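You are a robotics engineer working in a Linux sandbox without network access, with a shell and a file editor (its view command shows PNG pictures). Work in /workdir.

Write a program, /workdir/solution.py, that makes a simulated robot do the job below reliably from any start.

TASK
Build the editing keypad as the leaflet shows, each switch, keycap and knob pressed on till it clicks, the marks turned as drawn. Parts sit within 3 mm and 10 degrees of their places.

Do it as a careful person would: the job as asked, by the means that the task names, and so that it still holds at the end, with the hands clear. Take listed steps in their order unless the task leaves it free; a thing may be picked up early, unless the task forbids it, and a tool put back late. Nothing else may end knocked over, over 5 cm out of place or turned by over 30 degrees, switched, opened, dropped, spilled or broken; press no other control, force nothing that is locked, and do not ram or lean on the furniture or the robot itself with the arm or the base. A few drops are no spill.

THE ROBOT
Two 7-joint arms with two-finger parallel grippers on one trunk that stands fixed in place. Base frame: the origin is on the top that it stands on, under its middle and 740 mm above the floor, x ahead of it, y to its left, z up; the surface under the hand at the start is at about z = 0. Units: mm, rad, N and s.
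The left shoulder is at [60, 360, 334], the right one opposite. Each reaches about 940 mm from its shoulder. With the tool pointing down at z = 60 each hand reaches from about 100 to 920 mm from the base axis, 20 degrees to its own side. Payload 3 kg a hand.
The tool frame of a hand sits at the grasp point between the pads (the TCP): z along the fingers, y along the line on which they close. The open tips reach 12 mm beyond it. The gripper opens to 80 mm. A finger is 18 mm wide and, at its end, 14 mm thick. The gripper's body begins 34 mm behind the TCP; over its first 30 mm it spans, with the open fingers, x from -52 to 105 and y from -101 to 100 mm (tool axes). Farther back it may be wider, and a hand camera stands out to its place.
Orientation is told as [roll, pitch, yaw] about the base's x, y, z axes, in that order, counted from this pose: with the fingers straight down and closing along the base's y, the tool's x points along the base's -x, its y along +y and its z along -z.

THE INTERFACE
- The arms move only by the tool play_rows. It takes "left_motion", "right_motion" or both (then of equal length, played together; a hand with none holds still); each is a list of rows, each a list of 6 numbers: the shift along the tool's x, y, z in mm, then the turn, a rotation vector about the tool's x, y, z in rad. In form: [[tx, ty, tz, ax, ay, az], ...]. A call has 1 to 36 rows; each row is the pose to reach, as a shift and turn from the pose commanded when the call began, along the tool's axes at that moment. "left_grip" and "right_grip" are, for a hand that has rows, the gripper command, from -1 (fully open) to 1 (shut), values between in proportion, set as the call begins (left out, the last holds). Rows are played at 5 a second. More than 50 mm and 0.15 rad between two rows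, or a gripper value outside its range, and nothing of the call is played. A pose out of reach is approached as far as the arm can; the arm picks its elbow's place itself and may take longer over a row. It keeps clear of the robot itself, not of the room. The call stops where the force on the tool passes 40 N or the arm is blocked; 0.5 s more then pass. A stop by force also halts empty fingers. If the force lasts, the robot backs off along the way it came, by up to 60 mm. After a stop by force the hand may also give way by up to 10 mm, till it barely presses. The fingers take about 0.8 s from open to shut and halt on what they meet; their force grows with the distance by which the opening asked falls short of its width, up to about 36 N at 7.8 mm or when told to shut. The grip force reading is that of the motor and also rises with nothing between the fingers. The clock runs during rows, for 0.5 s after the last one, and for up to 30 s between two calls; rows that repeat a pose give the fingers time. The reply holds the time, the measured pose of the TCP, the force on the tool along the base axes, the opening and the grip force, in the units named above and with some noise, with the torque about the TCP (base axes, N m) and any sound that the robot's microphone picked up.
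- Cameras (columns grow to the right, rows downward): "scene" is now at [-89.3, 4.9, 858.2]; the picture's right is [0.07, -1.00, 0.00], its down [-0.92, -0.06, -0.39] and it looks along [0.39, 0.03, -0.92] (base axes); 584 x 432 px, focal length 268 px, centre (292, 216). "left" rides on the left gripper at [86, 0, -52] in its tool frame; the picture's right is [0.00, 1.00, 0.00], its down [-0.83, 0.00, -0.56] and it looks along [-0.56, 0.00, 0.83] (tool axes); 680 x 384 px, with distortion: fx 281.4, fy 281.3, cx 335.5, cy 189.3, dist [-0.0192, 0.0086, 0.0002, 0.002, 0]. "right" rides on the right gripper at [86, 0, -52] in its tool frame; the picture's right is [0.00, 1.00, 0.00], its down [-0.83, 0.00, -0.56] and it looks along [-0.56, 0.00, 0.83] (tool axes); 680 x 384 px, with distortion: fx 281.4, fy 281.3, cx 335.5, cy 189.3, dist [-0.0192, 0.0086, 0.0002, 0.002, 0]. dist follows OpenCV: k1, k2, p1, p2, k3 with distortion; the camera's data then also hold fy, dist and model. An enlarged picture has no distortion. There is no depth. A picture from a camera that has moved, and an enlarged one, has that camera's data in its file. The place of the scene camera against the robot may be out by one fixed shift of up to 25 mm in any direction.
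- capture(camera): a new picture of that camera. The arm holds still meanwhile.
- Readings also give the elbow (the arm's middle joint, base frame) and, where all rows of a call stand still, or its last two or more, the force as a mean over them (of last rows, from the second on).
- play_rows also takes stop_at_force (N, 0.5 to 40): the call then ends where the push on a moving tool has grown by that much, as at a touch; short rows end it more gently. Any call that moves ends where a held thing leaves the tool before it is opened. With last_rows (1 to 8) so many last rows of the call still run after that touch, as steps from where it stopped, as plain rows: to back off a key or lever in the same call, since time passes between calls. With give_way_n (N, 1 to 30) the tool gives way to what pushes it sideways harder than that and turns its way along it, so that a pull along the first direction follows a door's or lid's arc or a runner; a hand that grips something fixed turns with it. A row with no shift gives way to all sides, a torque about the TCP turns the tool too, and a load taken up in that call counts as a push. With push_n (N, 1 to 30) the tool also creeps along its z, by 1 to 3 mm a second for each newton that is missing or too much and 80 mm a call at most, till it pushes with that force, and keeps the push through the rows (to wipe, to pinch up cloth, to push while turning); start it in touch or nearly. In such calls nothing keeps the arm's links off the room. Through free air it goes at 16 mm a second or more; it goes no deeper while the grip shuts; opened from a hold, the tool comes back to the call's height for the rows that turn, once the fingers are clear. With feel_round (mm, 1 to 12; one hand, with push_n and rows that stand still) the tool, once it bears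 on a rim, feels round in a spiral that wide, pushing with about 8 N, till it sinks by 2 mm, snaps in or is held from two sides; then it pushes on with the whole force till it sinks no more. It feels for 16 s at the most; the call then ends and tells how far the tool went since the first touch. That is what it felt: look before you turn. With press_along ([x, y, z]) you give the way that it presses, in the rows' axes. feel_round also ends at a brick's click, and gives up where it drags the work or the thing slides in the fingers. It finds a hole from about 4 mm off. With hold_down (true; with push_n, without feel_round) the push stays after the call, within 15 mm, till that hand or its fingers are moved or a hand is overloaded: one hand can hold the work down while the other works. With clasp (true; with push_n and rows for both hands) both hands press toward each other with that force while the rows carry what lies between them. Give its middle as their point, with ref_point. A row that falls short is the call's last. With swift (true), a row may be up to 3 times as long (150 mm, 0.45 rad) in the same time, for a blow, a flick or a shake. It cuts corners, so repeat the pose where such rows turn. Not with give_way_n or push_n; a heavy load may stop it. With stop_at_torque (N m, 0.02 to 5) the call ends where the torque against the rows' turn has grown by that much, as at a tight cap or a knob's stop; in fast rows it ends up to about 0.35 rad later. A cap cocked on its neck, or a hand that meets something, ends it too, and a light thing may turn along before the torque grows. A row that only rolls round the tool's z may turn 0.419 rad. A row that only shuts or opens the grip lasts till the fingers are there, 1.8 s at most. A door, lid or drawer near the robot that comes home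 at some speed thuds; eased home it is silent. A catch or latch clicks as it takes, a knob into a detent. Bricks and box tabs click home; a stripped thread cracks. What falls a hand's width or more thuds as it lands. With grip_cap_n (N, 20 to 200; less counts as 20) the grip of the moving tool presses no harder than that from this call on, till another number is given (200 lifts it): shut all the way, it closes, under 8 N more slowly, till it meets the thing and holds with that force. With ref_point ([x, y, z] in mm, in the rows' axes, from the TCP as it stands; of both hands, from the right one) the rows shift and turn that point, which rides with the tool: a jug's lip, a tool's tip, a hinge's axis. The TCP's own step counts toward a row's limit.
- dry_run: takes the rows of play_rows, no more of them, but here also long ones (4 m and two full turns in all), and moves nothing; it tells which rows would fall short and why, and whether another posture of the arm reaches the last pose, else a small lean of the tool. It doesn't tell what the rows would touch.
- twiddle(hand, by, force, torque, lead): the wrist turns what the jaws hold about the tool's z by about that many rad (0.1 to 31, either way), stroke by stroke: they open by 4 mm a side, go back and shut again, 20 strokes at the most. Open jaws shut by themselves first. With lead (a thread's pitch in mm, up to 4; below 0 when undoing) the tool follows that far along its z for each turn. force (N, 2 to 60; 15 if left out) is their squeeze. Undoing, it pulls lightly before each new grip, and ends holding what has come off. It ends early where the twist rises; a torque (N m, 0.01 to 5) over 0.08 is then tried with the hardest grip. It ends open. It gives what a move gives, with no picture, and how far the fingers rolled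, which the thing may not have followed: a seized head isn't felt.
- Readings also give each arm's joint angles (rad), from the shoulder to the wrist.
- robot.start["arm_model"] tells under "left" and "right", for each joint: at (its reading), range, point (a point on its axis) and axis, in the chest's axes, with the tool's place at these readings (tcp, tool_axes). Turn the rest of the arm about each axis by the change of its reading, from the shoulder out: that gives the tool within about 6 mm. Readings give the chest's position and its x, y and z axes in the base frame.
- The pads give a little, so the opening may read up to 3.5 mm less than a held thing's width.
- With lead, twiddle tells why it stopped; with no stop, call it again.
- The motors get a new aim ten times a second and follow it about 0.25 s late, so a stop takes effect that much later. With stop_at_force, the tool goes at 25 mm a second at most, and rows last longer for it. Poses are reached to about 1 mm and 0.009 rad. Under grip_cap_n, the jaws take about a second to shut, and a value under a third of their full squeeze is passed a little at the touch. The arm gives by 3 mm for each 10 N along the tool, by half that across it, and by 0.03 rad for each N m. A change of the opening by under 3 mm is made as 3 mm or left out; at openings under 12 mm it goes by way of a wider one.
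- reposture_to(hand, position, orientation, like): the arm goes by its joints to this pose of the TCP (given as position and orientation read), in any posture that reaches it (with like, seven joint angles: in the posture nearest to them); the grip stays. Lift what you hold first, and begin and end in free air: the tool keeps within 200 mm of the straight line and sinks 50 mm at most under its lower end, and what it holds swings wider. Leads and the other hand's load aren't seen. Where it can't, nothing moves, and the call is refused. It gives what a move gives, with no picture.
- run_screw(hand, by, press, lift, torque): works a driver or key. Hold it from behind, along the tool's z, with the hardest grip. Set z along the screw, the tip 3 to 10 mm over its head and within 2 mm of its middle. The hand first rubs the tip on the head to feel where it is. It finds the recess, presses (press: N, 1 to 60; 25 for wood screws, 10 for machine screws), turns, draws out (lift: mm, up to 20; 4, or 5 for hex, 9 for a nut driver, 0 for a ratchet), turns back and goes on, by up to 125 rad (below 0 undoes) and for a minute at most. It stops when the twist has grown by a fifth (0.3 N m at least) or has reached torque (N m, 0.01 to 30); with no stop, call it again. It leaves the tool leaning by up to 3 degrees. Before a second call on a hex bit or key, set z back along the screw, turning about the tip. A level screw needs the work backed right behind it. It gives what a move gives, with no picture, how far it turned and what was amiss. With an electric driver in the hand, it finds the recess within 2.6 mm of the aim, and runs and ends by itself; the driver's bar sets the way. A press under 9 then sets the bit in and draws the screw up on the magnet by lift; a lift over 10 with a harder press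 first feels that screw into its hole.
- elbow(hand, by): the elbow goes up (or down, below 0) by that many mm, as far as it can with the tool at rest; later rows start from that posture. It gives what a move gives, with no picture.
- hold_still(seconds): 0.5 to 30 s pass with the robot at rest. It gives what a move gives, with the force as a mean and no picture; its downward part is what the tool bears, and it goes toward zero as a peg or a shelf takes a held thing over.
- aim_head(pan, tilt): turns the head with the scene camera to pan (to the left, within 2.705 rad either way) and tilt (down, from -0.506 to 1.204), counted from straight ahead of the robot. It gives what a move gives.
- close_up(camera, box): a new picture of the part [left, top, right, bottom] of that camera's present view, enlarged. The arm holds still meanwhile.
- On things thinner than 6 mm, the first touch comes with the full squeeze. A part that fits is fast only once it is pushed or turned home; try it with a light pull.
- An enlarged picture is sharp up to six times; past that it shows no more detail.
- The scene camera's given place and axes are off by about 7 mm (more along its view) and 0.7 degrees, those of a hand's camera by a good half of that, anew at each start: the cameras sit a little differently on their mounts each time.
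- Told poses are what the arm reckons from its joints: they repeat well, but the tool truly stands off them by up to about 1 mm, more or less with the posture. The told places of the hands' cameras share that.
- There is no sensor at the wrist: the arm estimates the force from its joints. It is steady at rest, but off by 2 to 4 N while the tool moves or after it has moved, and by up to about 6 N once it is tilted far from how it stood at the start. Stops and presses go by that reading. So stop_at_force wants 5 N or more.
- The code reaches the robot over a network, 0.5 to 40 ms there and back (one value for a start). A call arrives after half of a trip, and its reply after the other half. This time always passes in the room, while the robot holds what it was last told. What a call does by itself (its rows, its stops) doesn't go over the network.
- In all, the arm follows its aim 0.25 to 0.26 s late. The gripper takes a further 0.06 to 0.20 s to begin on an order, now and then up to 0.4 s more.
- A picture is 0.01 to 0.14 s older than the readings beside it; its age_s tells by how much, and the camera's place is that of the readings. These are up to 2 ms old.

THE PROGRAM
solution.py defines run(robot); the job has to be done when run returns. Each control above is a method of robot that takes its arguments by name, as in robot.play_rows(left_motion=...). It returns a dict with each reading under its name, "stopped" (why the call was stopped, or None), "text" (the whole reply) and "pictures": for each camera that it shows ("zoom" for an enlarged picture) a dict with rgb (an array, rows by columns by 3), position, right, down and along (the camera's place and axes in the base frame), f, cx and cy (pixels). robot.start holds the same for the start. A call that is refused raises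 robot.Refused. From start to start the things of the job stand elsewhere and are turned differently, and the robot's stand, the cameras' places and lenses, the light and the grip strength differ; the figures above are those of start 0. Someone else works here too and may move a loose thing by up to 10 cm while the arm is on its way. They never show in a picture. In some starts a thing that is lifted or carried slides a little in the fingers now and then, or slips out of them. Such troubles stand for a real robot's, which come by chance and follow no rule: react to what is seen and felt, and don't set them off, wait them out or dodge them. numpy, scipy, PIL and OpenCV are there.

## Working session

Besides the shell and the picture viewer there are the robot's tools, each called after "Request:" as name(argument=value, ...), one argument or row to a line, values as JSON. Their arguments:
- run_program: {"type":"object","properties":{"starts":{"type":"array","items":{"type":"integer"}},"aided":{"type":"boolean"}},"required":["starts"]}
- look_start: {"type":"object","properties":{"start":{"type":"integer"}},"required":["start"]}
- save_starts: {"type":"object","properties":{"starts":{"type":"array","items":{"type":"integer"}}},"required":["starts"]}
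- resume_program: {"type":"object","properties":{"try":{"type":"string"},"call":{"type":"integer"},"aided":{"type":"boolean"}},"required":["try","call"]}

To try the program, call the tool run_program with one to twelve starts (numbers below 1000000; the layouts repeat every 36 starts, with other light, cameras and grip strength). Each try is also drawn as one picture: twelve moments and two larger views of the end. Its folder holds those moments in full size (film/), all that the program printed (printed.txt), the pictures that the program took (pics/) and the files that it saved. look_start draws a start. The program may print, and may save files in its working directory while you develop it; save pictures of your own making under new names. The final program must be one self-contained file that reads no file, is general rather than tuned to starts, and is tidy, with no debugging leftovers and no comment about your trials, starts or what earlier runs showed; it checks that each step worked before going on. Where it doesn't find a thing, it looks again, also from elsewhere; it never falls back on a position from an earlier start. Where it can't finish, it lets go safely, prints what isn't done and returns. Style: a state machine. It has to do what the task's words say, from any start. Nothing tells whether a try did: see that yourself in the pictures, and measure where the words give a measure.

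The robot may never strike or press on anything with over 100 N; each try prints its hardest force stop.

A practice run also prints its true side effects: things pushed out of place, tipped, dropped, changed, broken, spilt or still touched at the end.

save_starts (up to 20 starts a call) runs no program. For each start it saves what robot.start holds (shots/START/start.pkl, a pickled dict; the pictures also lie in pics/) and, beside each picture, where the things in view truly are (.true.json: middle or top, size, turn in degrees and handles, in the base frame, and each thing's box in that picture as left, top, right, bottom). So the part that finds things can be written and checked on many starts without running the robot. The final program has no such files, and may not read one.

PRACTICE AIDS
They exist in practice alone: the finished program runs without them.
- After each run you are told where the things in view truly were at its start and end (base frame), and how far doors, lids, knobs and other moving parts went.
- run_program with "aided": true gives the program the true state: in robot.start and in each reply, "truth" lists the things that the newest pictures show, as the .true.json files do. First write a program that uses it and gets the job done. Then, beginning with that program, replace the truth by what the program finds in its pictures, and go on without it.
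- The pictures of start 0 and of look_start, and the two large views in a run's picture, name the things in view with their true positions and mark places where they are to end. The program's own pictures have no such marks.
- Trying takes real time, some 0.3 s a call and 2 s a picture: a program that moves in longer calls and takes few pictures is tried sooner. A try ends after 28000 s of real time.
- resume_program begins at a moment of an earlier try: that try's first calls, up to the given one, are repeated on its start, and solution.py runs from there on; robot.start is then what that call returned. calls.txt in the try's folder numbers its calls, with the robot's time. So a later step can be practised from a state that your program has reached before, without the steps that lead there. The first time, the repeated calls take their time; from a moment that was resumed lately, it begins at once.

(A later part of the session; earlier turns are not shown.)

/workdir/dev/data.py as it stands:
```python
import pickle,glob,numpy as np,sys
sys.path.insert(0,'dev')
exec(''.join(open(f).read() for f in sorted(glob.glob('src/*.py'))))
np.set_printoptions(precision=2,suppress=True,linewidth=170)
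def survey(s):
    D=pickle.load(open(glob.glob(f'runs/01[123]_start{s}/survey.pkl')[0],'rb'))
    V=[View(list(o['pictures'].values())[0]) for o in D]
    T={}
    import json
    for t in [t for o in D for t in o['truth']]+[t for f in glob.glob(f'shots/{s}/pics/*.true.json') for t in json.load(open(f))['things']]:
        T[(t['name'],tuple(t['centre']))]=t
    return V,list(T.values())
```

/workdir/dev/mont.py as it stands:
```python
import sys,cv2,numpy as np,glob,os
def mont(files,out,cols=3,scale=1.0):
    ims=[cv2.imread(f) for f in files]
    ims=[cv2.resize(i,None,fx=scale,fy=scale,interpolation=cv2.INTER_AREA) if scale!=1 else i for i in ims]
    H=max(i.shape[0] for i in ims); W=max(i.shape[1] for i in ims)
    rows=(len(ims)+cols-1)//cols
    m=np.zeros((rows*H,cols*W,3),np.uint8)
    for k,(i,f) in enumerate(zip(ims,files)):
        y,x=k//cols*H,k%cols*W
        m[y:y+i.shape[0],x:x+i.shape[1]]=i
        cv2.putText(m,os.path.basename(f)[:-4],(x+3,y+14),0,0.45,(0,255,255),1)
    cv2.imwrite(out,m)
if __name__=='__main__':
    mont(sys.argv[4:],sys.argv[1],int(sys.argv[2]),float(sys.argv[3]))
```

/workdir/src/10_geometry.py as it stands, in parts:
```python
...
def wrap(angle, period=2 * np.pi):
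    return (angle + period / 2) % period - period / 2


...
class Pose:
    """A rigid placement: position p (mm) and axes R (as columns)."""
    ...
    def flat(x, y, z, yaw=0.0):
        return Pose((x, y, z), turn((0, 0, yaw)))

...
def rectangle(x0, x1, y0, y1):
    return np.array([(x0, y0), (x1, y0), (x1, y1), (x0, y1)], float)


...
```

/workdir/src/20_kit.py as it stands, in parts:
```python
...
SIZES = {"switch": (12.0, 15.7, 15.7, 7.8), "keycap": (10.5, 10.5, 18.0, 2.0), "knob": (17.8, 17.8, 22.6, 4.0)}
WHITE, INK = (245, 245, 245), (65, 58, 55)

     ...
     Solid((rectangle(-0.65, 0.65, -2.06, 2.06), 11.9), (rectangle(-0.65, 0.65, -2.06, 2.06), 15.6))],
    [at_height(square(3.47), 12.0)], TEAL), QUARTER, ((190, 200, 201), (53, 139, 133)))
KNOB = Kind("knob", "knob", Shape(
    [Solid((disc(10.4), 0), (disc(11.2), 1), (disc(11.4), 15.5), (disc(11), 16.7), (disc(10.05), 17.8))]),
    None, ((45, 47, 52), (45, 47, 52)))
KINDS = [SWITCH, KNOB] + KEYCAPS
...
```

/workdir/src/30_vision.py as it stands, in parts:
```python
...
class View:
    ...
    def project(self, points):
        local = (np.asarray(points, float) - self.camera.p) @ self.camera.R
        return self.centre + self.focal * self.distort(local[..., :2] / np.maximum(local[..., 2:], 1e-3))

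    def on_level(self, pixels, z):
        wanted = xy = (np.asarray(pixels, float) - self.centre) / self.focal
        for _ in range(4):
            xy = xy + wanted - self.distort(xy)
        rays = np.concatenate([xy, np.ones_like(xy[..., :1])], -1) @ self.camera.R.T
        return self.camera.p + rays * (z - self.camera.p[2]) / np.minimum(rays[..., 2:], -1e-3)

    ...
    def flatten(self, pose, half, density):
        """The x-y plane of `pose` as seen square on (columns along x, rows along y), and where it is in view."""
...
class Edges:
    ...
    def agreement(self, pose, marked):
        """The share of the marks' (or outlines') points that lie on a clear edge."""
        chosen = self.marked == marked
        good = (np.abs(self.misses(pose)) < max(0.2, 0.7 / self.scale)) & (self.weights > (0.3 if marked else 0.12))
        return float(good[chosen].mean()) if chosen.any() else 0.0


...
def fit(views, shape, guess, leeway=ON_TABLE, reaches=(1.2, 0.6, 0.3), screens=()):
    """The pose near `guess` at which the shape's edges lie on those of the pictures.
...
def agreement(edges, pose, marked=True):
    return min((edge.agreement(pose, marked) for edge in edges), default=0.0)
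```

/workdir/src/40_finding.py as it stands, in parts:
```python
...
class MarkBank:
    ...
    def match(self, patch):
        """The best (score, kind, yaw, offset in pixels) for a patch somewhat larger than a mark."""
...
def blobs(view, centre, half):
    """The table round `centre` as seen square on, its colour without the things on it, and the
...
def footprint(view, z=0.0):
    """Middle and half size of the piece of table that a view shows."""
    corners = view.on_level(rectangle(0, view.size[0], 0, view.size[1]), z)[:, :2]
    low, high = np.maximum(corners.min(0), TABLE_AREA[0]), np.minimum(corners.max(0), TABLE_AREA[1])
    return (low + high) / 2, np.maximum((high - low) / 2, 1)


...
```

View /tmp/m2.png

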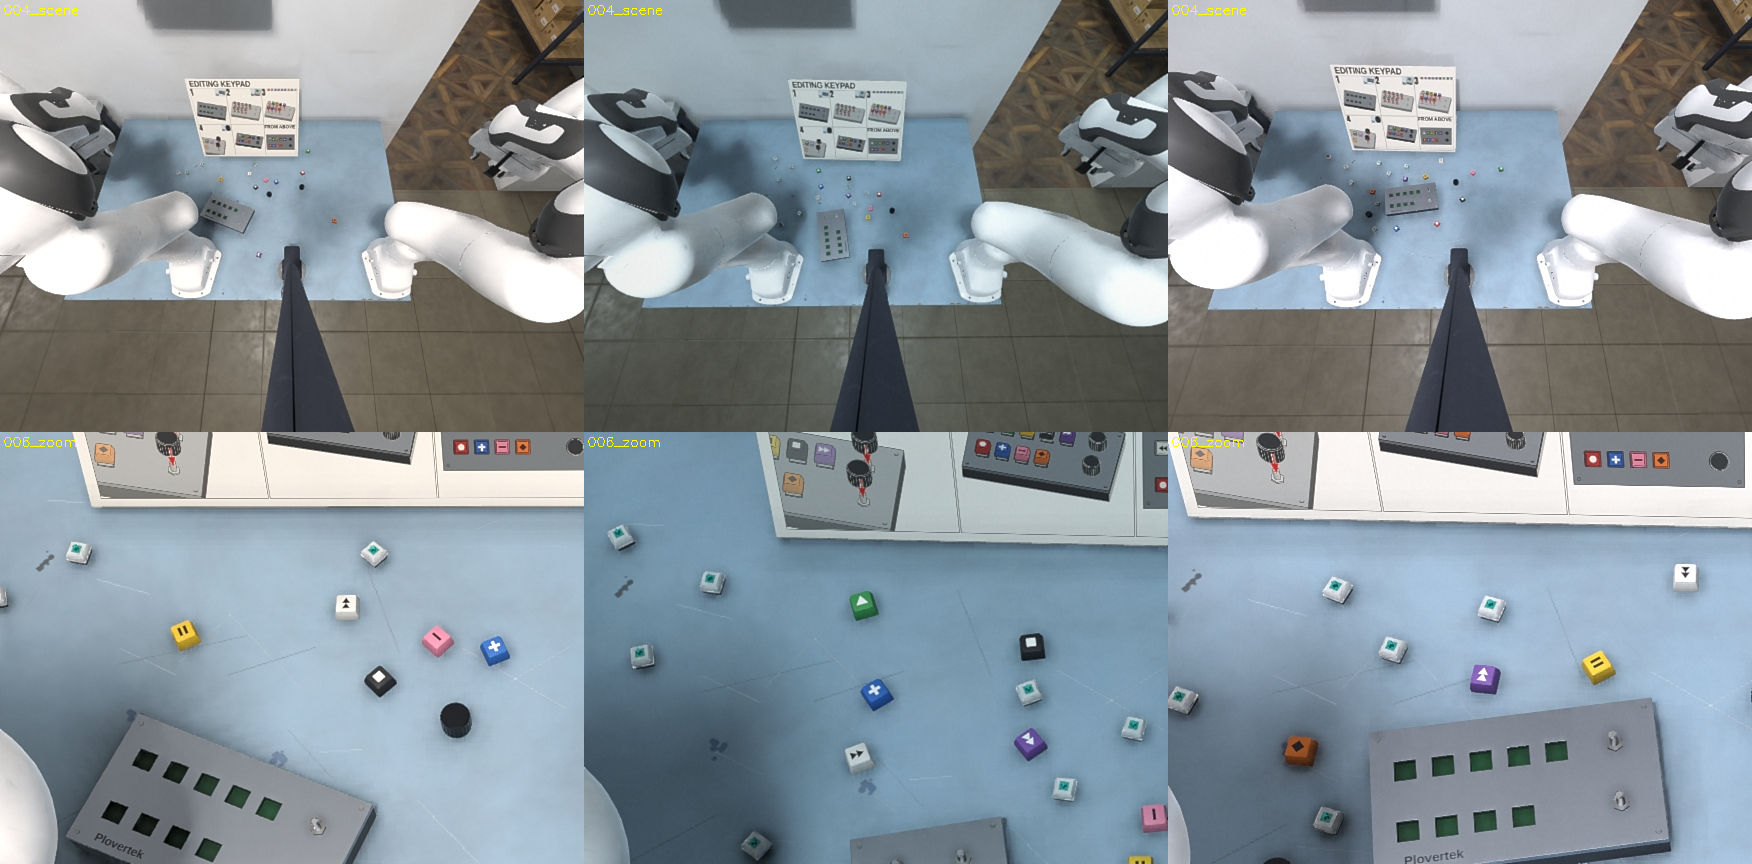

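```bash
cd /workdir && cat > /tmp/b.py <<'E'
exec(open('dev/data.py').read())
for s,k in((19,2),(18,2),(7,2)):
    V,T=survey(s); v=V[k]; c,h=footprint(v)
    image,ground,spots=blobs(v,c,h+16); mid=(np.array(image.shape[1::-1])-1)/2
    for spot in spots:
        patch = cv2.getRectSubPix(image, (2 * MARKS.HALF + 19,) * 2, tuple(spot.astype(float)))
        r=MARKS.match(patch); p=c+(spot-mid)/1.5
        if p[0]<500 and p[1]>250: print(s,p.round(),round(r[0],2),r[1].name,r[3])
    print([t['centre'][:2] for t in T if t['centre'][1]>250])
E
python /tmp/b.py
```

```text
19 [276. 251.] 0.22 white keycap [ 8. -3.]
19 [320. 258.] 0.22 white keycap [ 8. -4.]
19 [264. 270.] 0.05 purple keycap [7. 2.]
19 [407. 270.] 0.21 white keycap [ 4. -5.]
19 [279. 296.] 0.21 white keycap [ 3. -3.]
19 [455. 312.] 0.27 pink keycap [ 3. -3.]
19 [333. 328.] 0.83 orange keycap [8. 6.]
19 [468. 422.] 0.38 white keycap [ 5. -3.]
[[445.0, 318.0], [426.0, 446.0], [474.0, 525.0], [225.0, 330.0], [357.0, 415.0], [266.0, 304.0], [319.0, 329.0], [396.0, 274.0], [168.0, 303.0]]
18 [322. 330.] 0.15 white keycap [3. 5.]
18 [453. 346.] 0.15 white keycap [-9.  8.]
18 [395. 395.] 0.68 switch [4. 3.]
18 [452. 416.] 0.35 white keycap [ 6. -4.]
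18 [490. 418.] 0.28 pink keycap [-3.  5.]
[[456.0, 356.0], [498.0, 432.0], [241.0, 299.0], [393.0, 401.0], [196.0, 367.0]]
7 [231. 267.] 0.23 white keycap [-1.  8.]
7 [282. 274.] 0.23 white keycap [7. 5.]
7 [241. 290.] 0.27 white keycap [-2.  9.]
7 [292. 297.] 0.25 white keycap [-2.  8.]
7 [406. 302.] 0.42 yellow keycap [6. 5.]
7 [251. 314.] 0.27 white keycap [-2.  8.]
7 [302. 320.] 0.25 white keycap [-3.  8.]
7 [336. 336.] 0.22 switch [ 3. -2.]
7 [261. 337.] 0.26 white keycap [ 4. -7.]
7 [313. 345.] 0.1 white keycap [ 7. -5.]
7 [258. 370.] 0.1 white keycap [ 5. -9.]
7 [475. 387.] 0.21 pink keycap [ 5. -3.]
7 [471. 420.] 0.4 white keycap [ 6. -5.]
[[228.0, 258.0], [389.0, 307.0], [461.0, 398.0], [419.0, 495.0], [420.0, 456.0]]
```

```bash
cd /workdir && cat > src/40_finding.py <<'E'


# ---------------------------------------------------------------- finding things

TABLE_AREA = np.array([(-100.0, -560.0), (680.0, 680.0)])


class Part:
    """A loose part as last seen."""

    def __init__(self, kind, pose, score):
        self.kind, self.pose, self.score = kind, pose, score


class MarkBank:
    """The marks of all kinds at all turns, as small pictures to compare with."""

    DENSITY, HALF, LEVEL = 1.5, 10, 11.0

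    def __init__(self):
        size = 2 * self.HALF + 1
        self.window = np.hypot(*(np.mgrid[:size, :size] - self.HALF)) <= 6.8 * self.DENSITY
        self.entries = [(kind, yaw) for kind in KINDS if kind.shape.marks
                        for yaw in np.arange(0, kind.period - 0.01, np.radians(10))]
        masks = []
        for kind, yaw in self.entries:
            mask = np.zeros((8 * size, 8 * size), np.uint8)
            for mark in kind.shape.marks:
                corners = 8 * (Pose.flat(0, 0, 0, yaw)(mark)[:, :2] * self.DENSITY + self.HALF) + 3.5
                cv2.fillPoly(mask, [np.round(16 * corners).astype(np.int32)], 255, shift=4)
            mask = cv2.resize(mask, (size, size), interpolation=cv2.INTER_AREA) / np.float32(255)
            masks.append(cv2.GaussianBlur(mask, (0, 0), 0.6)[self.window])
        self.shares = np.mean(masks, 1)
        self.masks = np.array(masks) - self.shares[:, None]
        self.power = (self.masks ** 2).sum(1)
        self.colours = np.log(np.array([kind.colours for kind, _ in self.entries]) + 30)

    def scan(self, image, seen):
        """Rows of (score, column, row, entry), best first, wherever a mark and its colours match."""
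        kernel = self.window.astype(np.float32) / self.window.sum()
        mean = cv2.filter2D(image, -1, kernel)
        spread = (cv2.filter2D(image ** 2, -1, kernel) - mean ** 2).sum(2)
        whole = cv2.erode(seen.astype(np.uint8), np.ones(kernel.shape, np.uint8), borderValue=0) > 0
        spots = np.argwhere((spread > (0.2 * mean.mean(2) + 2) ** 2) & whole)
        windows = np.lib.stride_tricks.sliding_window_view(image, kernel.shape, (0, 1))
        hits = [np.zeros((0, 4))]
        for rows, columns in (spots[k:k + 3000].T for k in range(0, len(spots), 3000)):
            values = windows[rows - self.HALF, columns - self.HALF][..., self.window]
            steps = (values.reshape(-1, values.shape[2]) @ self.masks.T / self.power).reshape(len(rows), 3, -1)
            explained = (steps ** 2).sum(1) * self.power / ((spread[rows, columns, None] + 60) * self.window.sum())
            spot, entry = np.nonzero(explained > 0.45)
            step = steps[spot, :, entry]
            body = mean[rows[spot], columns[spot]] - step * self.shares[entry, None]
            odd = np.log(np.maximum(np.stack([body, body + step], 1), 0) + 30) - self.colours[entry]
            hue = odd - odd.mean(2, keepdims=True)
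            mismatch = (((odd[:, 0] - odd[:, 1]).mean(1) / 0.9) ** 2 + (hue[:, 0] ** 2).sum(1) / 0.55 ** 2
                        + ((hue[:, 0] - hue[:, 1]) ** 2).sum(1) / 0.7 ** 2)
            hits.append(np.c_[explained[spot, entry] * np.exp(-mismatch), columns[spot], rows[spot], entry])
        hits = np.vstack(hits)
        hits = hits[hits[:, 0] > 0.45]
        return hits[np.argsort(-hits[:, 0])]


MARKS = MarkBank()


def find_parts(view, centre, half):
    """The parts that stand upright on the table within `half` of `centre`."""
    image, seen = view.flatten(Pose((*centre[:2], MARKS.LEVEL)), np.add(half, 16), MARKS.DENSITY)
    middle = (np.array(image.shape[1::-1]) - 1) / 2
    parts = []

    def add(kind, pixel, height, yaws, reaches):
        seen_at = np.r_[centre[:2] + (pixel - middle) / MARKS.DENSITY, MARKS.LEVEL]
        x, y, _ = view.on_level(view.project(seen_at), height)
        fits = [fit([view], kind.shape, Pose.flat(x, y, 0, yaw), reaches=reaches) for yaw in yaws]
        parts.append(max((Part(kind, pose, likeness(kind, pose, edges)) for pose, edges in fits),
                         key=lambda part: part.score))

    hits = MARKS.scan(image, seen)
    while len(hits):
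        distances = np.linalg.norm(hits[:, 1:3] - hits[0, 1:3], axis=1) / MARKS.DENSITY
        kind, yaws = MARKS.entries[int(hits[0, 3])][0], []
        for entry in hits[(distances < 2) & (hits[:, 0] > 0.88 * hits[0, 0]), 3]:
            rival, yaw = MARKS.entries[int(entry)]
            if rival is kind and all(abs(wrap(yaw - other, kind.period)) > 0.3 for other in yaws):
                yaws.append(yaw)
        add(kind, hits[0, 1:3], kind.face, yaws[:5], (1.2, 0.6, 0.3))
        hits = hits[distances > 12]
    grey = np.log(image.mean(2) + 10)
    darkness = cv2.GaussianBlur(grey, (0, 0), 20 * MARKS.DENSITY) - cv2.GaussianBlur(grey, (0, 0), 6 * MARKS.DENSITY)
    for row, column in np.argwhere((darkness == cv2.dilate(darkness, np.ones((31, 31)))) & (darkness > 0.25) & seen):
        patch = cv2.getRectSubPix(image, (17, 17), (float(column), float(row)))
        if np.ptp(np.median(patch, (0, 1))) < 30 and np.percentile(patch, 95) < 2 * np.median(patch) + 25:
            add(KNOB, np.array([column, row]), KNOB.top / 2, [0.0], (4, 2, 1, 0.5))
    return distinct([part for part in parts if part.score > 0.1])


def likeness(kind, pose, edges):
    """From 0 to 1, how well the pictures bear out a fitted part."""
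    outline = agreement(edges, pose, False)
    return (outline + agreement(edges, pose)) / 2 if kind.shape.marks else outline


def distinct(parts):
    kept = []
    for part in sorted(parts, key=lambda part: -part.score):
        if all(np.linalg.norm(part.pose.p[:2] - other.pose.p[:2]) > 13 for other in kept):
            kept.append(part)
    return kept


def footprint(view, z=0.0):
    """Middle and half size of the piece of table that a view shows."""
    corners = view.on_level(rectangle(0, view.size[0], 0, view.size[1]), z)[:, :2]
    low, high = np.maximum(corners.min(0), TABLE_AREA[0]), np.minimum(corners.max(0), TABLE_AREA[1])
    return (low + high) / 2, np.maximum((high - low) / 2, 1)
E
sed -i "s/^    extra=.*/    extra=[(p.kind.name[:5],*map(int,q[i]),round(p.score,2)) for i,p in enumerate(P) if d[:,i].min()>6 and p.score>.4]/" /tmp/a.py; cp /tmp/a.py dev/eval_parts.py; python /tmp/a.py
```

```text
0 6.3s 11 11 15 yawerr [1. 2.] minscore 0.72 miss [] extra [('switc', 48, -278, 0.46), ('switc', 48, 278, 0.44)]
1 4.4s 11 10 26 yawerr [5. 5.] minscore 0.66 miss [('yellow keycap', [366.0, -22.0])] extra [('switc', 48, -279, 0.53), ('knob', 540, -92, 0.51), ('switc', 48, 279, 0.5), ('knob', 32, 24, 0.43), ('knob', 553, 139, 0.41)]
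2 4.8s 11 11 15 yawerr [2. 4.] minscore 0.7 miss [] extra [('blue ', 563, 77, 0.45), ('switc', 48, -278, 0.42), ('knob', 558, 99, 0.42)]
3 4.4s 11 12 20 yawerr [1. 3.] minscore 0.7 miss [] extra [('green', 579, 52, 0.46), ('switc', 47, -280, 0.45), ('switc', 47, 279, 0.44)]
4 4.5s 10 14 18 yawerr [4. 5.] minscore 0.67 miss [] extra [('green', 584, 134, 0.46), ('blue ', 549, 130, 0.43), ('switc', 49, -277, 0.43), ('switc', 47, 279, 0.42), ('knob', 551, 387, 0.4)]
5 5.9s 11 11 18 yawerr [1. 4.] minscore 0.38 miss [] extra [('knob', 526, 170, 0.54), ('switc', 48, -278, 0.49), ('switc', 49, 279, 0.44), ('knob', 84, -19, 0.41)]
6 5.3s 9 11 23 yawerr [2. 2.] minscore 0.69 miss [] extra [('knob', 554, 316, 0.49), ('switc', 48, -278, 0.47), ('knob', 547, 81, 0.46), ('switc', 48, 278, 0.45), ('knob', 82, 17, 0.42)]
7 6.4s 6 11 24 yawerr [2. 4.] minscore 0.16 miss [('yellow keycap', [389.0, 307.0])] extra [('blue ', 562, 83, 0.5), ('switc', 48, 277, 0.49), ('switc', 49, -276, 0.44), ('knob', 556, 104, 0.42), ('knob', 84, 17, 0.4)]
8 5.3s 10 12 22 yawerr [4. 5.] minscore 0.27 miss [('key switch', [216.0, 380.0])] extra [('knob', 569, 212, 0.54), ('knob', 82, 19, 0.5), ('switc', 49, 280, 0.47), ('green', 586, -46, 0.46), ('switc', 48, -278, 0.45), ('knob', 546, -22, 0.44)]
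9 6.7s 11 14 27 yawerr [3. 4.] minscore 0.44 miss [] extra [('knob', 80, -18, 0.53), ('switc', 49, -278, 0.48), ('green', 598, -73, 0.47), ('switc', 49, 279, 0.47), ('knob', 573, 183, 0.45), ('blue ', 563, -71, 0.44), ('knob', 228, -23, 0.41)]
10 7.5s 11 12 21 yawerr [2. 3.] minscore 0.73 miss [] extra [('switc', 47, 278, 0.47), ('switc', 49, -276, 0.43), ('knob', 555, 146, 0.43)]
11 4.9s 11 11 16 yawerr [1. 1.] minscore 0.71 miss [] extra [('switc', 48, -278, 0.44), ('switc', 48, 279, 0.41)]
12 6.5s 8 13 21 yawerr [2. 2.] minscore 0.76 miss [] extra [('knob', 541, 261, 0.56), ('knob', 444, 64, 0.45), ('switc', 48, -277, 0.43), ('switc', 48, 278, 0.4)]
13 7.3s 11 12 22 yawerr [3. 3.] minscore 0.6 miss [] extra [('switc', 48, 279, 0.47), ('switc', 47, -280, 0.45)]
14 5.4s 11 14 19 yawerr [4. 4.] minscore 0.61 miss [] extra [('knob', 523, 4, 0.5), ('switc', 46, -281, 0.43), ('blue ', 526, -17, 0.43), ('green', 561, -19, 0.41), ('switc', 48, 279, 0.4)]
15 7.1s 10 13 35 yawerr [2. 2.] minscore 0.72 miss [] extra [('knob', 593, 132, 0.75), ('switc', 48, 279, 0.46), ('switc', 48, -278, 0.46), ('knob', 504, 180, 0.45), ('knob', 82, -20, 0.41)]
16 5.6s 11 11 23 yawerr [2. 2.] minscore 0.71 miss [] extra [('switc', 219, 100, 0.69), ('switc', 48, 278, 0.43), ('switc', 47, -278, 0.41), ('knob', 549, 194, 0.41)]
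17 5.8s 11 12 14 yawerr [3. 3.] minscore 0.69 miss [] extra [('knob', 29, -11, 0.53), ('green', 586, -17, 0.47), ('knob', 80, -18, 0.43), ('switc', 48, 279, 0.42), ('knob', 80, 19, 0.42)]
18 6.6s 10 14 24 yawerr [4. 5.] minscore 0.65 miss [] extra [('purpl', 574, 280, 0.54), ('knob', 533, 18, 0.5), ('switc', 49, 278, 0.46), ('blue ', 537, -3, 0.45), ('switc', 47, -279, 0.43), ('green', 572, -3, 0.42)]
19 6.0s 10 10 14 yawerr [2. 3.] minscore 0.47 miss [('yellow keycap', [383.0, 131.0])] extra [('blue ', 553, 124, 0.54), ('switc', 49, -277, 0.45), ('switc', 49, 279, 0.43)]
```

```bash
cd /workdir && ls src dev && cat > /tmp/b.py <<'E'
exec(open('dev/data.py').read())
for s,P in((1,(366,-22)),(7,(389,307)),(19,(383,131))):
    V,T=survey(s); P=np.array([*P,11.])
    v=max(V[1:-1],key=lambda v:np.min(np.r_[v.project(P),v.size-v.project(P)]))
    im,ok=v.flatten(Pose(P),40,1.5); W=MARKS.window
    win=np.lib.stride_tricks.sliding_window_view(im,W.shape,(0,1))[...,W]
    E=[i for i,e in enumerate(MARKS.entries) if e[0].name.startswith('yellow')]
    st=win@MARKS.masks[E].T/MARKS.power[E]; ex=(st**2).sum(2)*MARKS.power[E]/((win.var(3).sum(2)+60)*W.sum())[...,None]
    i,j,k=np.unravel_index(ex.argmax(),ex.shape); body=win[i,j].mean(1)-st[i,j,:,k]*MARKS.shares[E[k]]
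    print(s,ex.max(),body,body+st[i,j,:,k],np.sqrt(win[i,j].var(1).sum()),0.2*win[i,j].mean()+2)
E
python /tmp/b.py
```

```text
dev:
base.py
cal0.npy
data.py
eval_parts.py
exp.py
mont.py
survey_run.py
t1.py
t2.py
t3.py
t4.py
t5.py
vis.py

src:
10_geometry.py
20_kit.py
30_vision.py
40_finding.py
1 0.8667922442601752 [236.68 196.46  72.28] [97.96 71.98 14.86] 74.49732 30.132538
7 0.8886994967956534 [252.   210.11  78.29] [98.21 76.01 22.7 ] 79.50233 32.08147
19 0.8950386503984514 [258.42 229.78  91.07] [108.36  89.45  31.54] 80.12042 34.56308
```

```bash
cd /workdir && python - <<'E'
import re
s=open('src/40_finding.py').read()
s=s.replace("self.colours = np.log(np.array([kind.colours for kind, _ in self.entries]) + 30)","blurred = np.array([(1, 0), (0.15, 0.85)])\n        self.colours = np.log(np.array([blurred @ kind.colours for kind, _ in self.entries]) + 45)")
s=s.replace("1), 0) + 30) - self.colours[entry]","1), 0) + 45) - self.colours[entry]")
s=s.replace("if part.score > 0.1]","if part.score > 0.55]")
open('src/40_finding.py','w').write(s)
s=open('src/20_kit.py').read()
s=s.replace("WHITE, INK = (245, 245, 245), (65, 58, 55)","WHITE, INK = (255, 255, 255), (45, 43, 43)").replace("(53, 139, 133)","(40, 135, 128)")
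open('src/20_kit.py','w').write(s)
E
python dev/eval_parts.py | cut -c1-200; grep -n "close_up\|zoom" runs/010_start0/calls.txt | sed -n '13,24p' | cut -c1-60
```

```text
0 6.2s 9 9 2 yawerr [1. 2.] minscore 0.72 miss [] extra []
1 4.4s 9 9 2 yawerr [5. 5.] minscore 0.66 miss [] extra []
2 5.1s 9 9 2 yawerr [3. 4.] minscore 0.72 miss [] extra []
3 4.6s 9 9 2 yawerr [1. 3.] minscore 0.7 miss [] extra []
4 4.8s 8 9 1 yawerr [4. 5.] minscore 0.67 miss [] extra []
5 5.6s 9 9 1 yawerr [3. 4.] minscore 0.72 miss [('knurled knob', [210.0, 340.0])] extra []
6 5.4s 7 9 1 yawerr [2. 2.] minscore 0.69 miss [] extra []
7 6.8s 4 9 2 yawerr [2. 4.] minscore 0.63 miss [] extra []
8 4.3s 8 9 2 yawerr [4. 5.] minscore 0.67 miss [('key switch', [216.0, 380.0])] extra []
9 6.2s 9 10 1 yawerr [2. 4.] minscore 0.72 miss [('knurled knob', [242.0, 341.0])] extra [('black', 594, 234, 0.55)]
10 6.3s 9 9 2 yawerr [2. 3.] minscore 0.73 miss [] extra []
11 4.5s 9 9 2 yawerr [1. 1.] minscore 0.71 miss [] extra []
12 5.5s 6 9 3 yawerr [2. 2.] minscore 0.77 miss [] extra [('knob', 541, 261, 0.56)]
13 6.8s 9 9 2 yawerr [3. 3.] minscore 0.6 miss [] extra []
14 5.0s 9 9 2 yawerr [4. 4.] minscore 0.61 miss [] extra []
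15 7.0s 8 9 3 yawerr [2. 2.] minscore 0.72 miss [] extra [('knob', 593, 132, 0.75)]
16 5.3s 9 9 2 yawerr [2. 2.] minscore 0.71 miss [] extra [('switc', 219, 100, 0.7)]
17 5.6s 9 9 2 yawerr [3. 4.] minscore 0.69 miss [] extra []
18 6.8s 8 9 1 yawerr [4. 5.] minscore 0.65 miss [] extra []
19 5.6s 8 9 1 yawerr [2. 3.] minscore 0.74 miss [('knurled knob', [225.0, 330.0])] extra []
55:55 55.0 s close_up
62:62 64.0 s close_up
65:65 66.4 s close_up
69:69 70.2 s close_up
71:71 71.4 s close_up
76:76 76.6 s close_up
83:83 85.5 s close_up
86:86 88.0 s close_up
90:90 92.3 s close_up
92:92 93.5 s close_up
97:97 99.5 s close_up
105:105 108.7 s close_up
```

```bash
cd /workdir && python dev/mont.py /tmp/m2.png 2 1 runs/010_start0/pics/{076,086,097,238}_zoom.png
```

```text
[ WARN:0@0.010] global loadsave.cpp:275 findDecoder imread_('runs/010_start0/pics/076_zoom.png'): can't open/read file: check file path/integrity
[ WARN:0@0.010] global loadsave.cpp:275 findDecoder imread_('runs/010_start0/pics/086_zoom.png'): can't open/read file: check file path/integrity
[ WARN:0@0.010] global loadsave.cpp:275 findDecoder imread_('runs/010_start0/pics/097_zoom.png'): can't open/read file: check file path/integrity
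Traceback (most recent call last):
  File "/workdir/dev/mont.py", line 14, in <module>
    mont(sys.argv[4:],sys.argv[1],int(sys.argv[2]),float(sys.argv[3]))
    ~~~~^^^^^^^^^^^^^^^^^^^^^^^^^^^^^^^^^^^^^^^^^^^^^^^^^^^^^^^^^^^^^^
  File "/workdir/dev/mont.py", line 5, in mont
    H=max(i.shape[0] for i in ims); W=max(i.shape[1] for i in ims)
  File "/workdir/dev/mont.py", line 5, in <genexpr>
    H=max(i.shape[0] for i in ims); W=max(i.shape[1] for i in ims)
          ^^^^^^^
AttributeError: 'NoneType' object has no attribute 'shape'
```

View /tmp/m2.png

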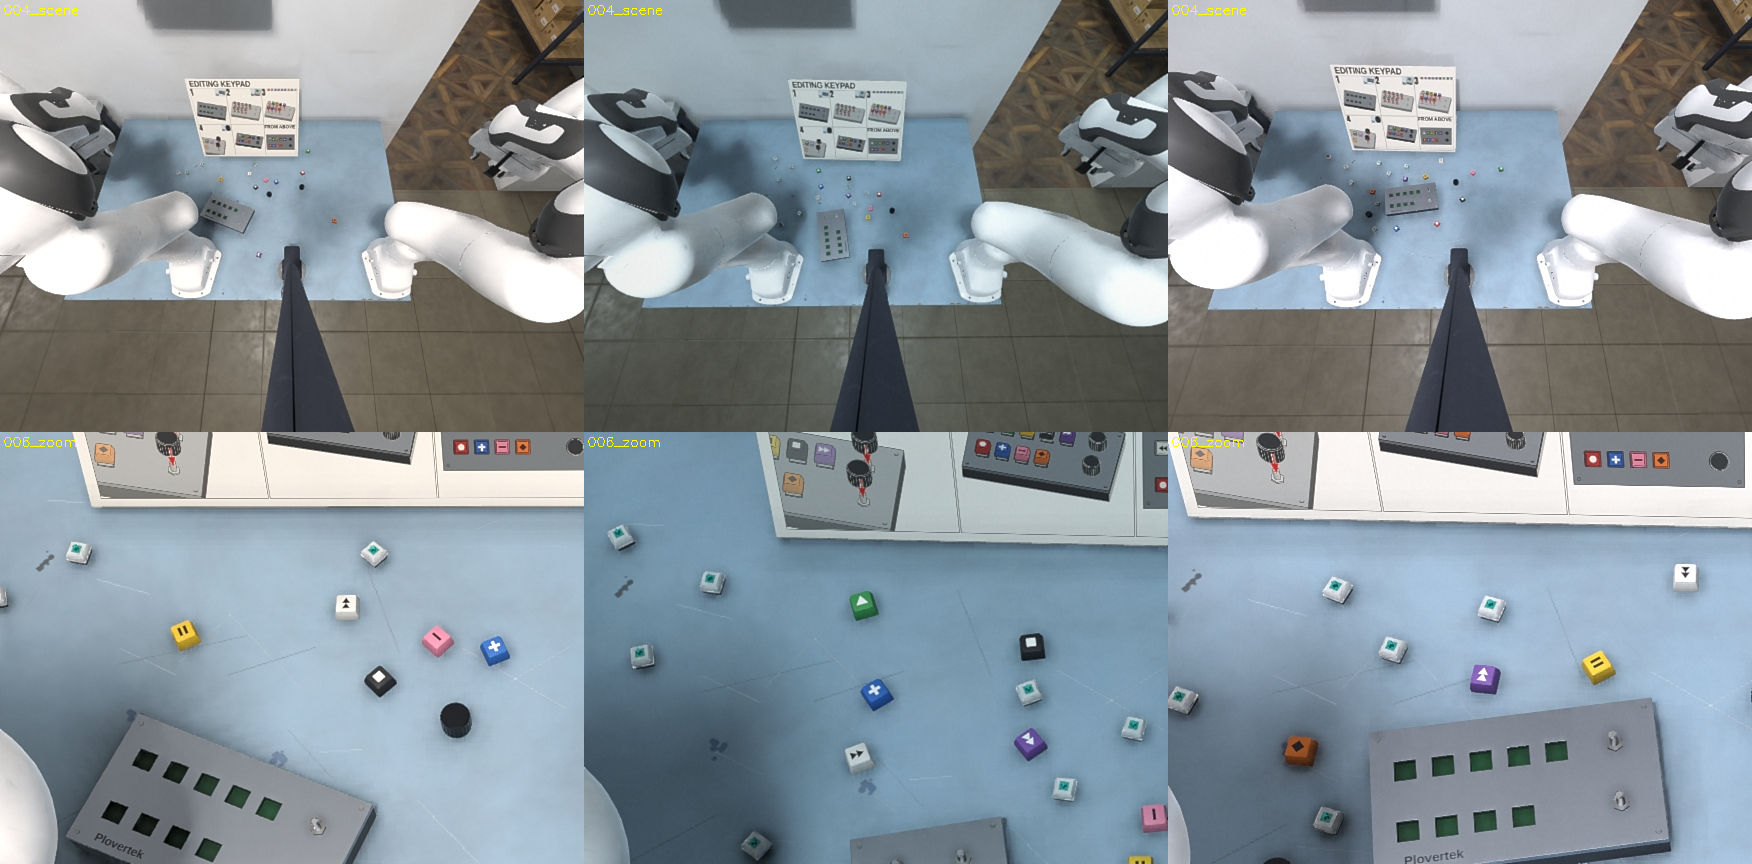

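```bash
cd /workdir && sed -i 's/^    ims=\[cv2.imread(f) for f in files\]/    if os.path.exists(out): os.remove(out)\n    ims=[cv2.imread(f) for f in files]/' dev/mont.py && F=($(ls runs/010_start0/pics/*zoom.png)) && echo ${F[@]##*/} && python dev/mont.py /tmp/m2.png 2 1 ${F[12]} ${F[14]} ${F[27]} ${F[44]}
```

```text
008_zoom.png 010_zoom.png 016_zoom.png 025_zoom.png 028_zoom.png 033_zoom.png 035_zoom.png 041_zoom.png 048_zoom.png 052_zoom.png 056_zoom.png 059_zoom.png 064_zoom.png 073_zoom.png 077_zoom.png 081_zoom.png 084_zoom.png 090_zoom.png 098_zoom.png 102_zoom.png 107_zoom.png 109_zoom.png 115_zoom.png 124_zoom.png 128_zoom.png 133_zoom.png 135_zoom.png 141_zoom.png 150_zoom.png 153_zoom.png 158_zoom.png 160_zoom.png 166_zoom.png 175_zoom.png 178_zoom.png 183_zoom.png 185_zoom.png 190_zoom.png 199_zoom.png 203_zoom.png 207_zoom.png 209_zoom.png 215_zoom.png 223_zoom.png 226_zoom.png 230_zoom.png 232_zoom.png 238_zoom.png 248_zoom.png 251_zoom.png 255_zoom.png 257_zoom.png 263_zoom.png 272_zoom.png 276_zoom.png 280_zoom.png 282_zoom.png 287_zoom.png 297_zoom.png 300_zoom.png
```

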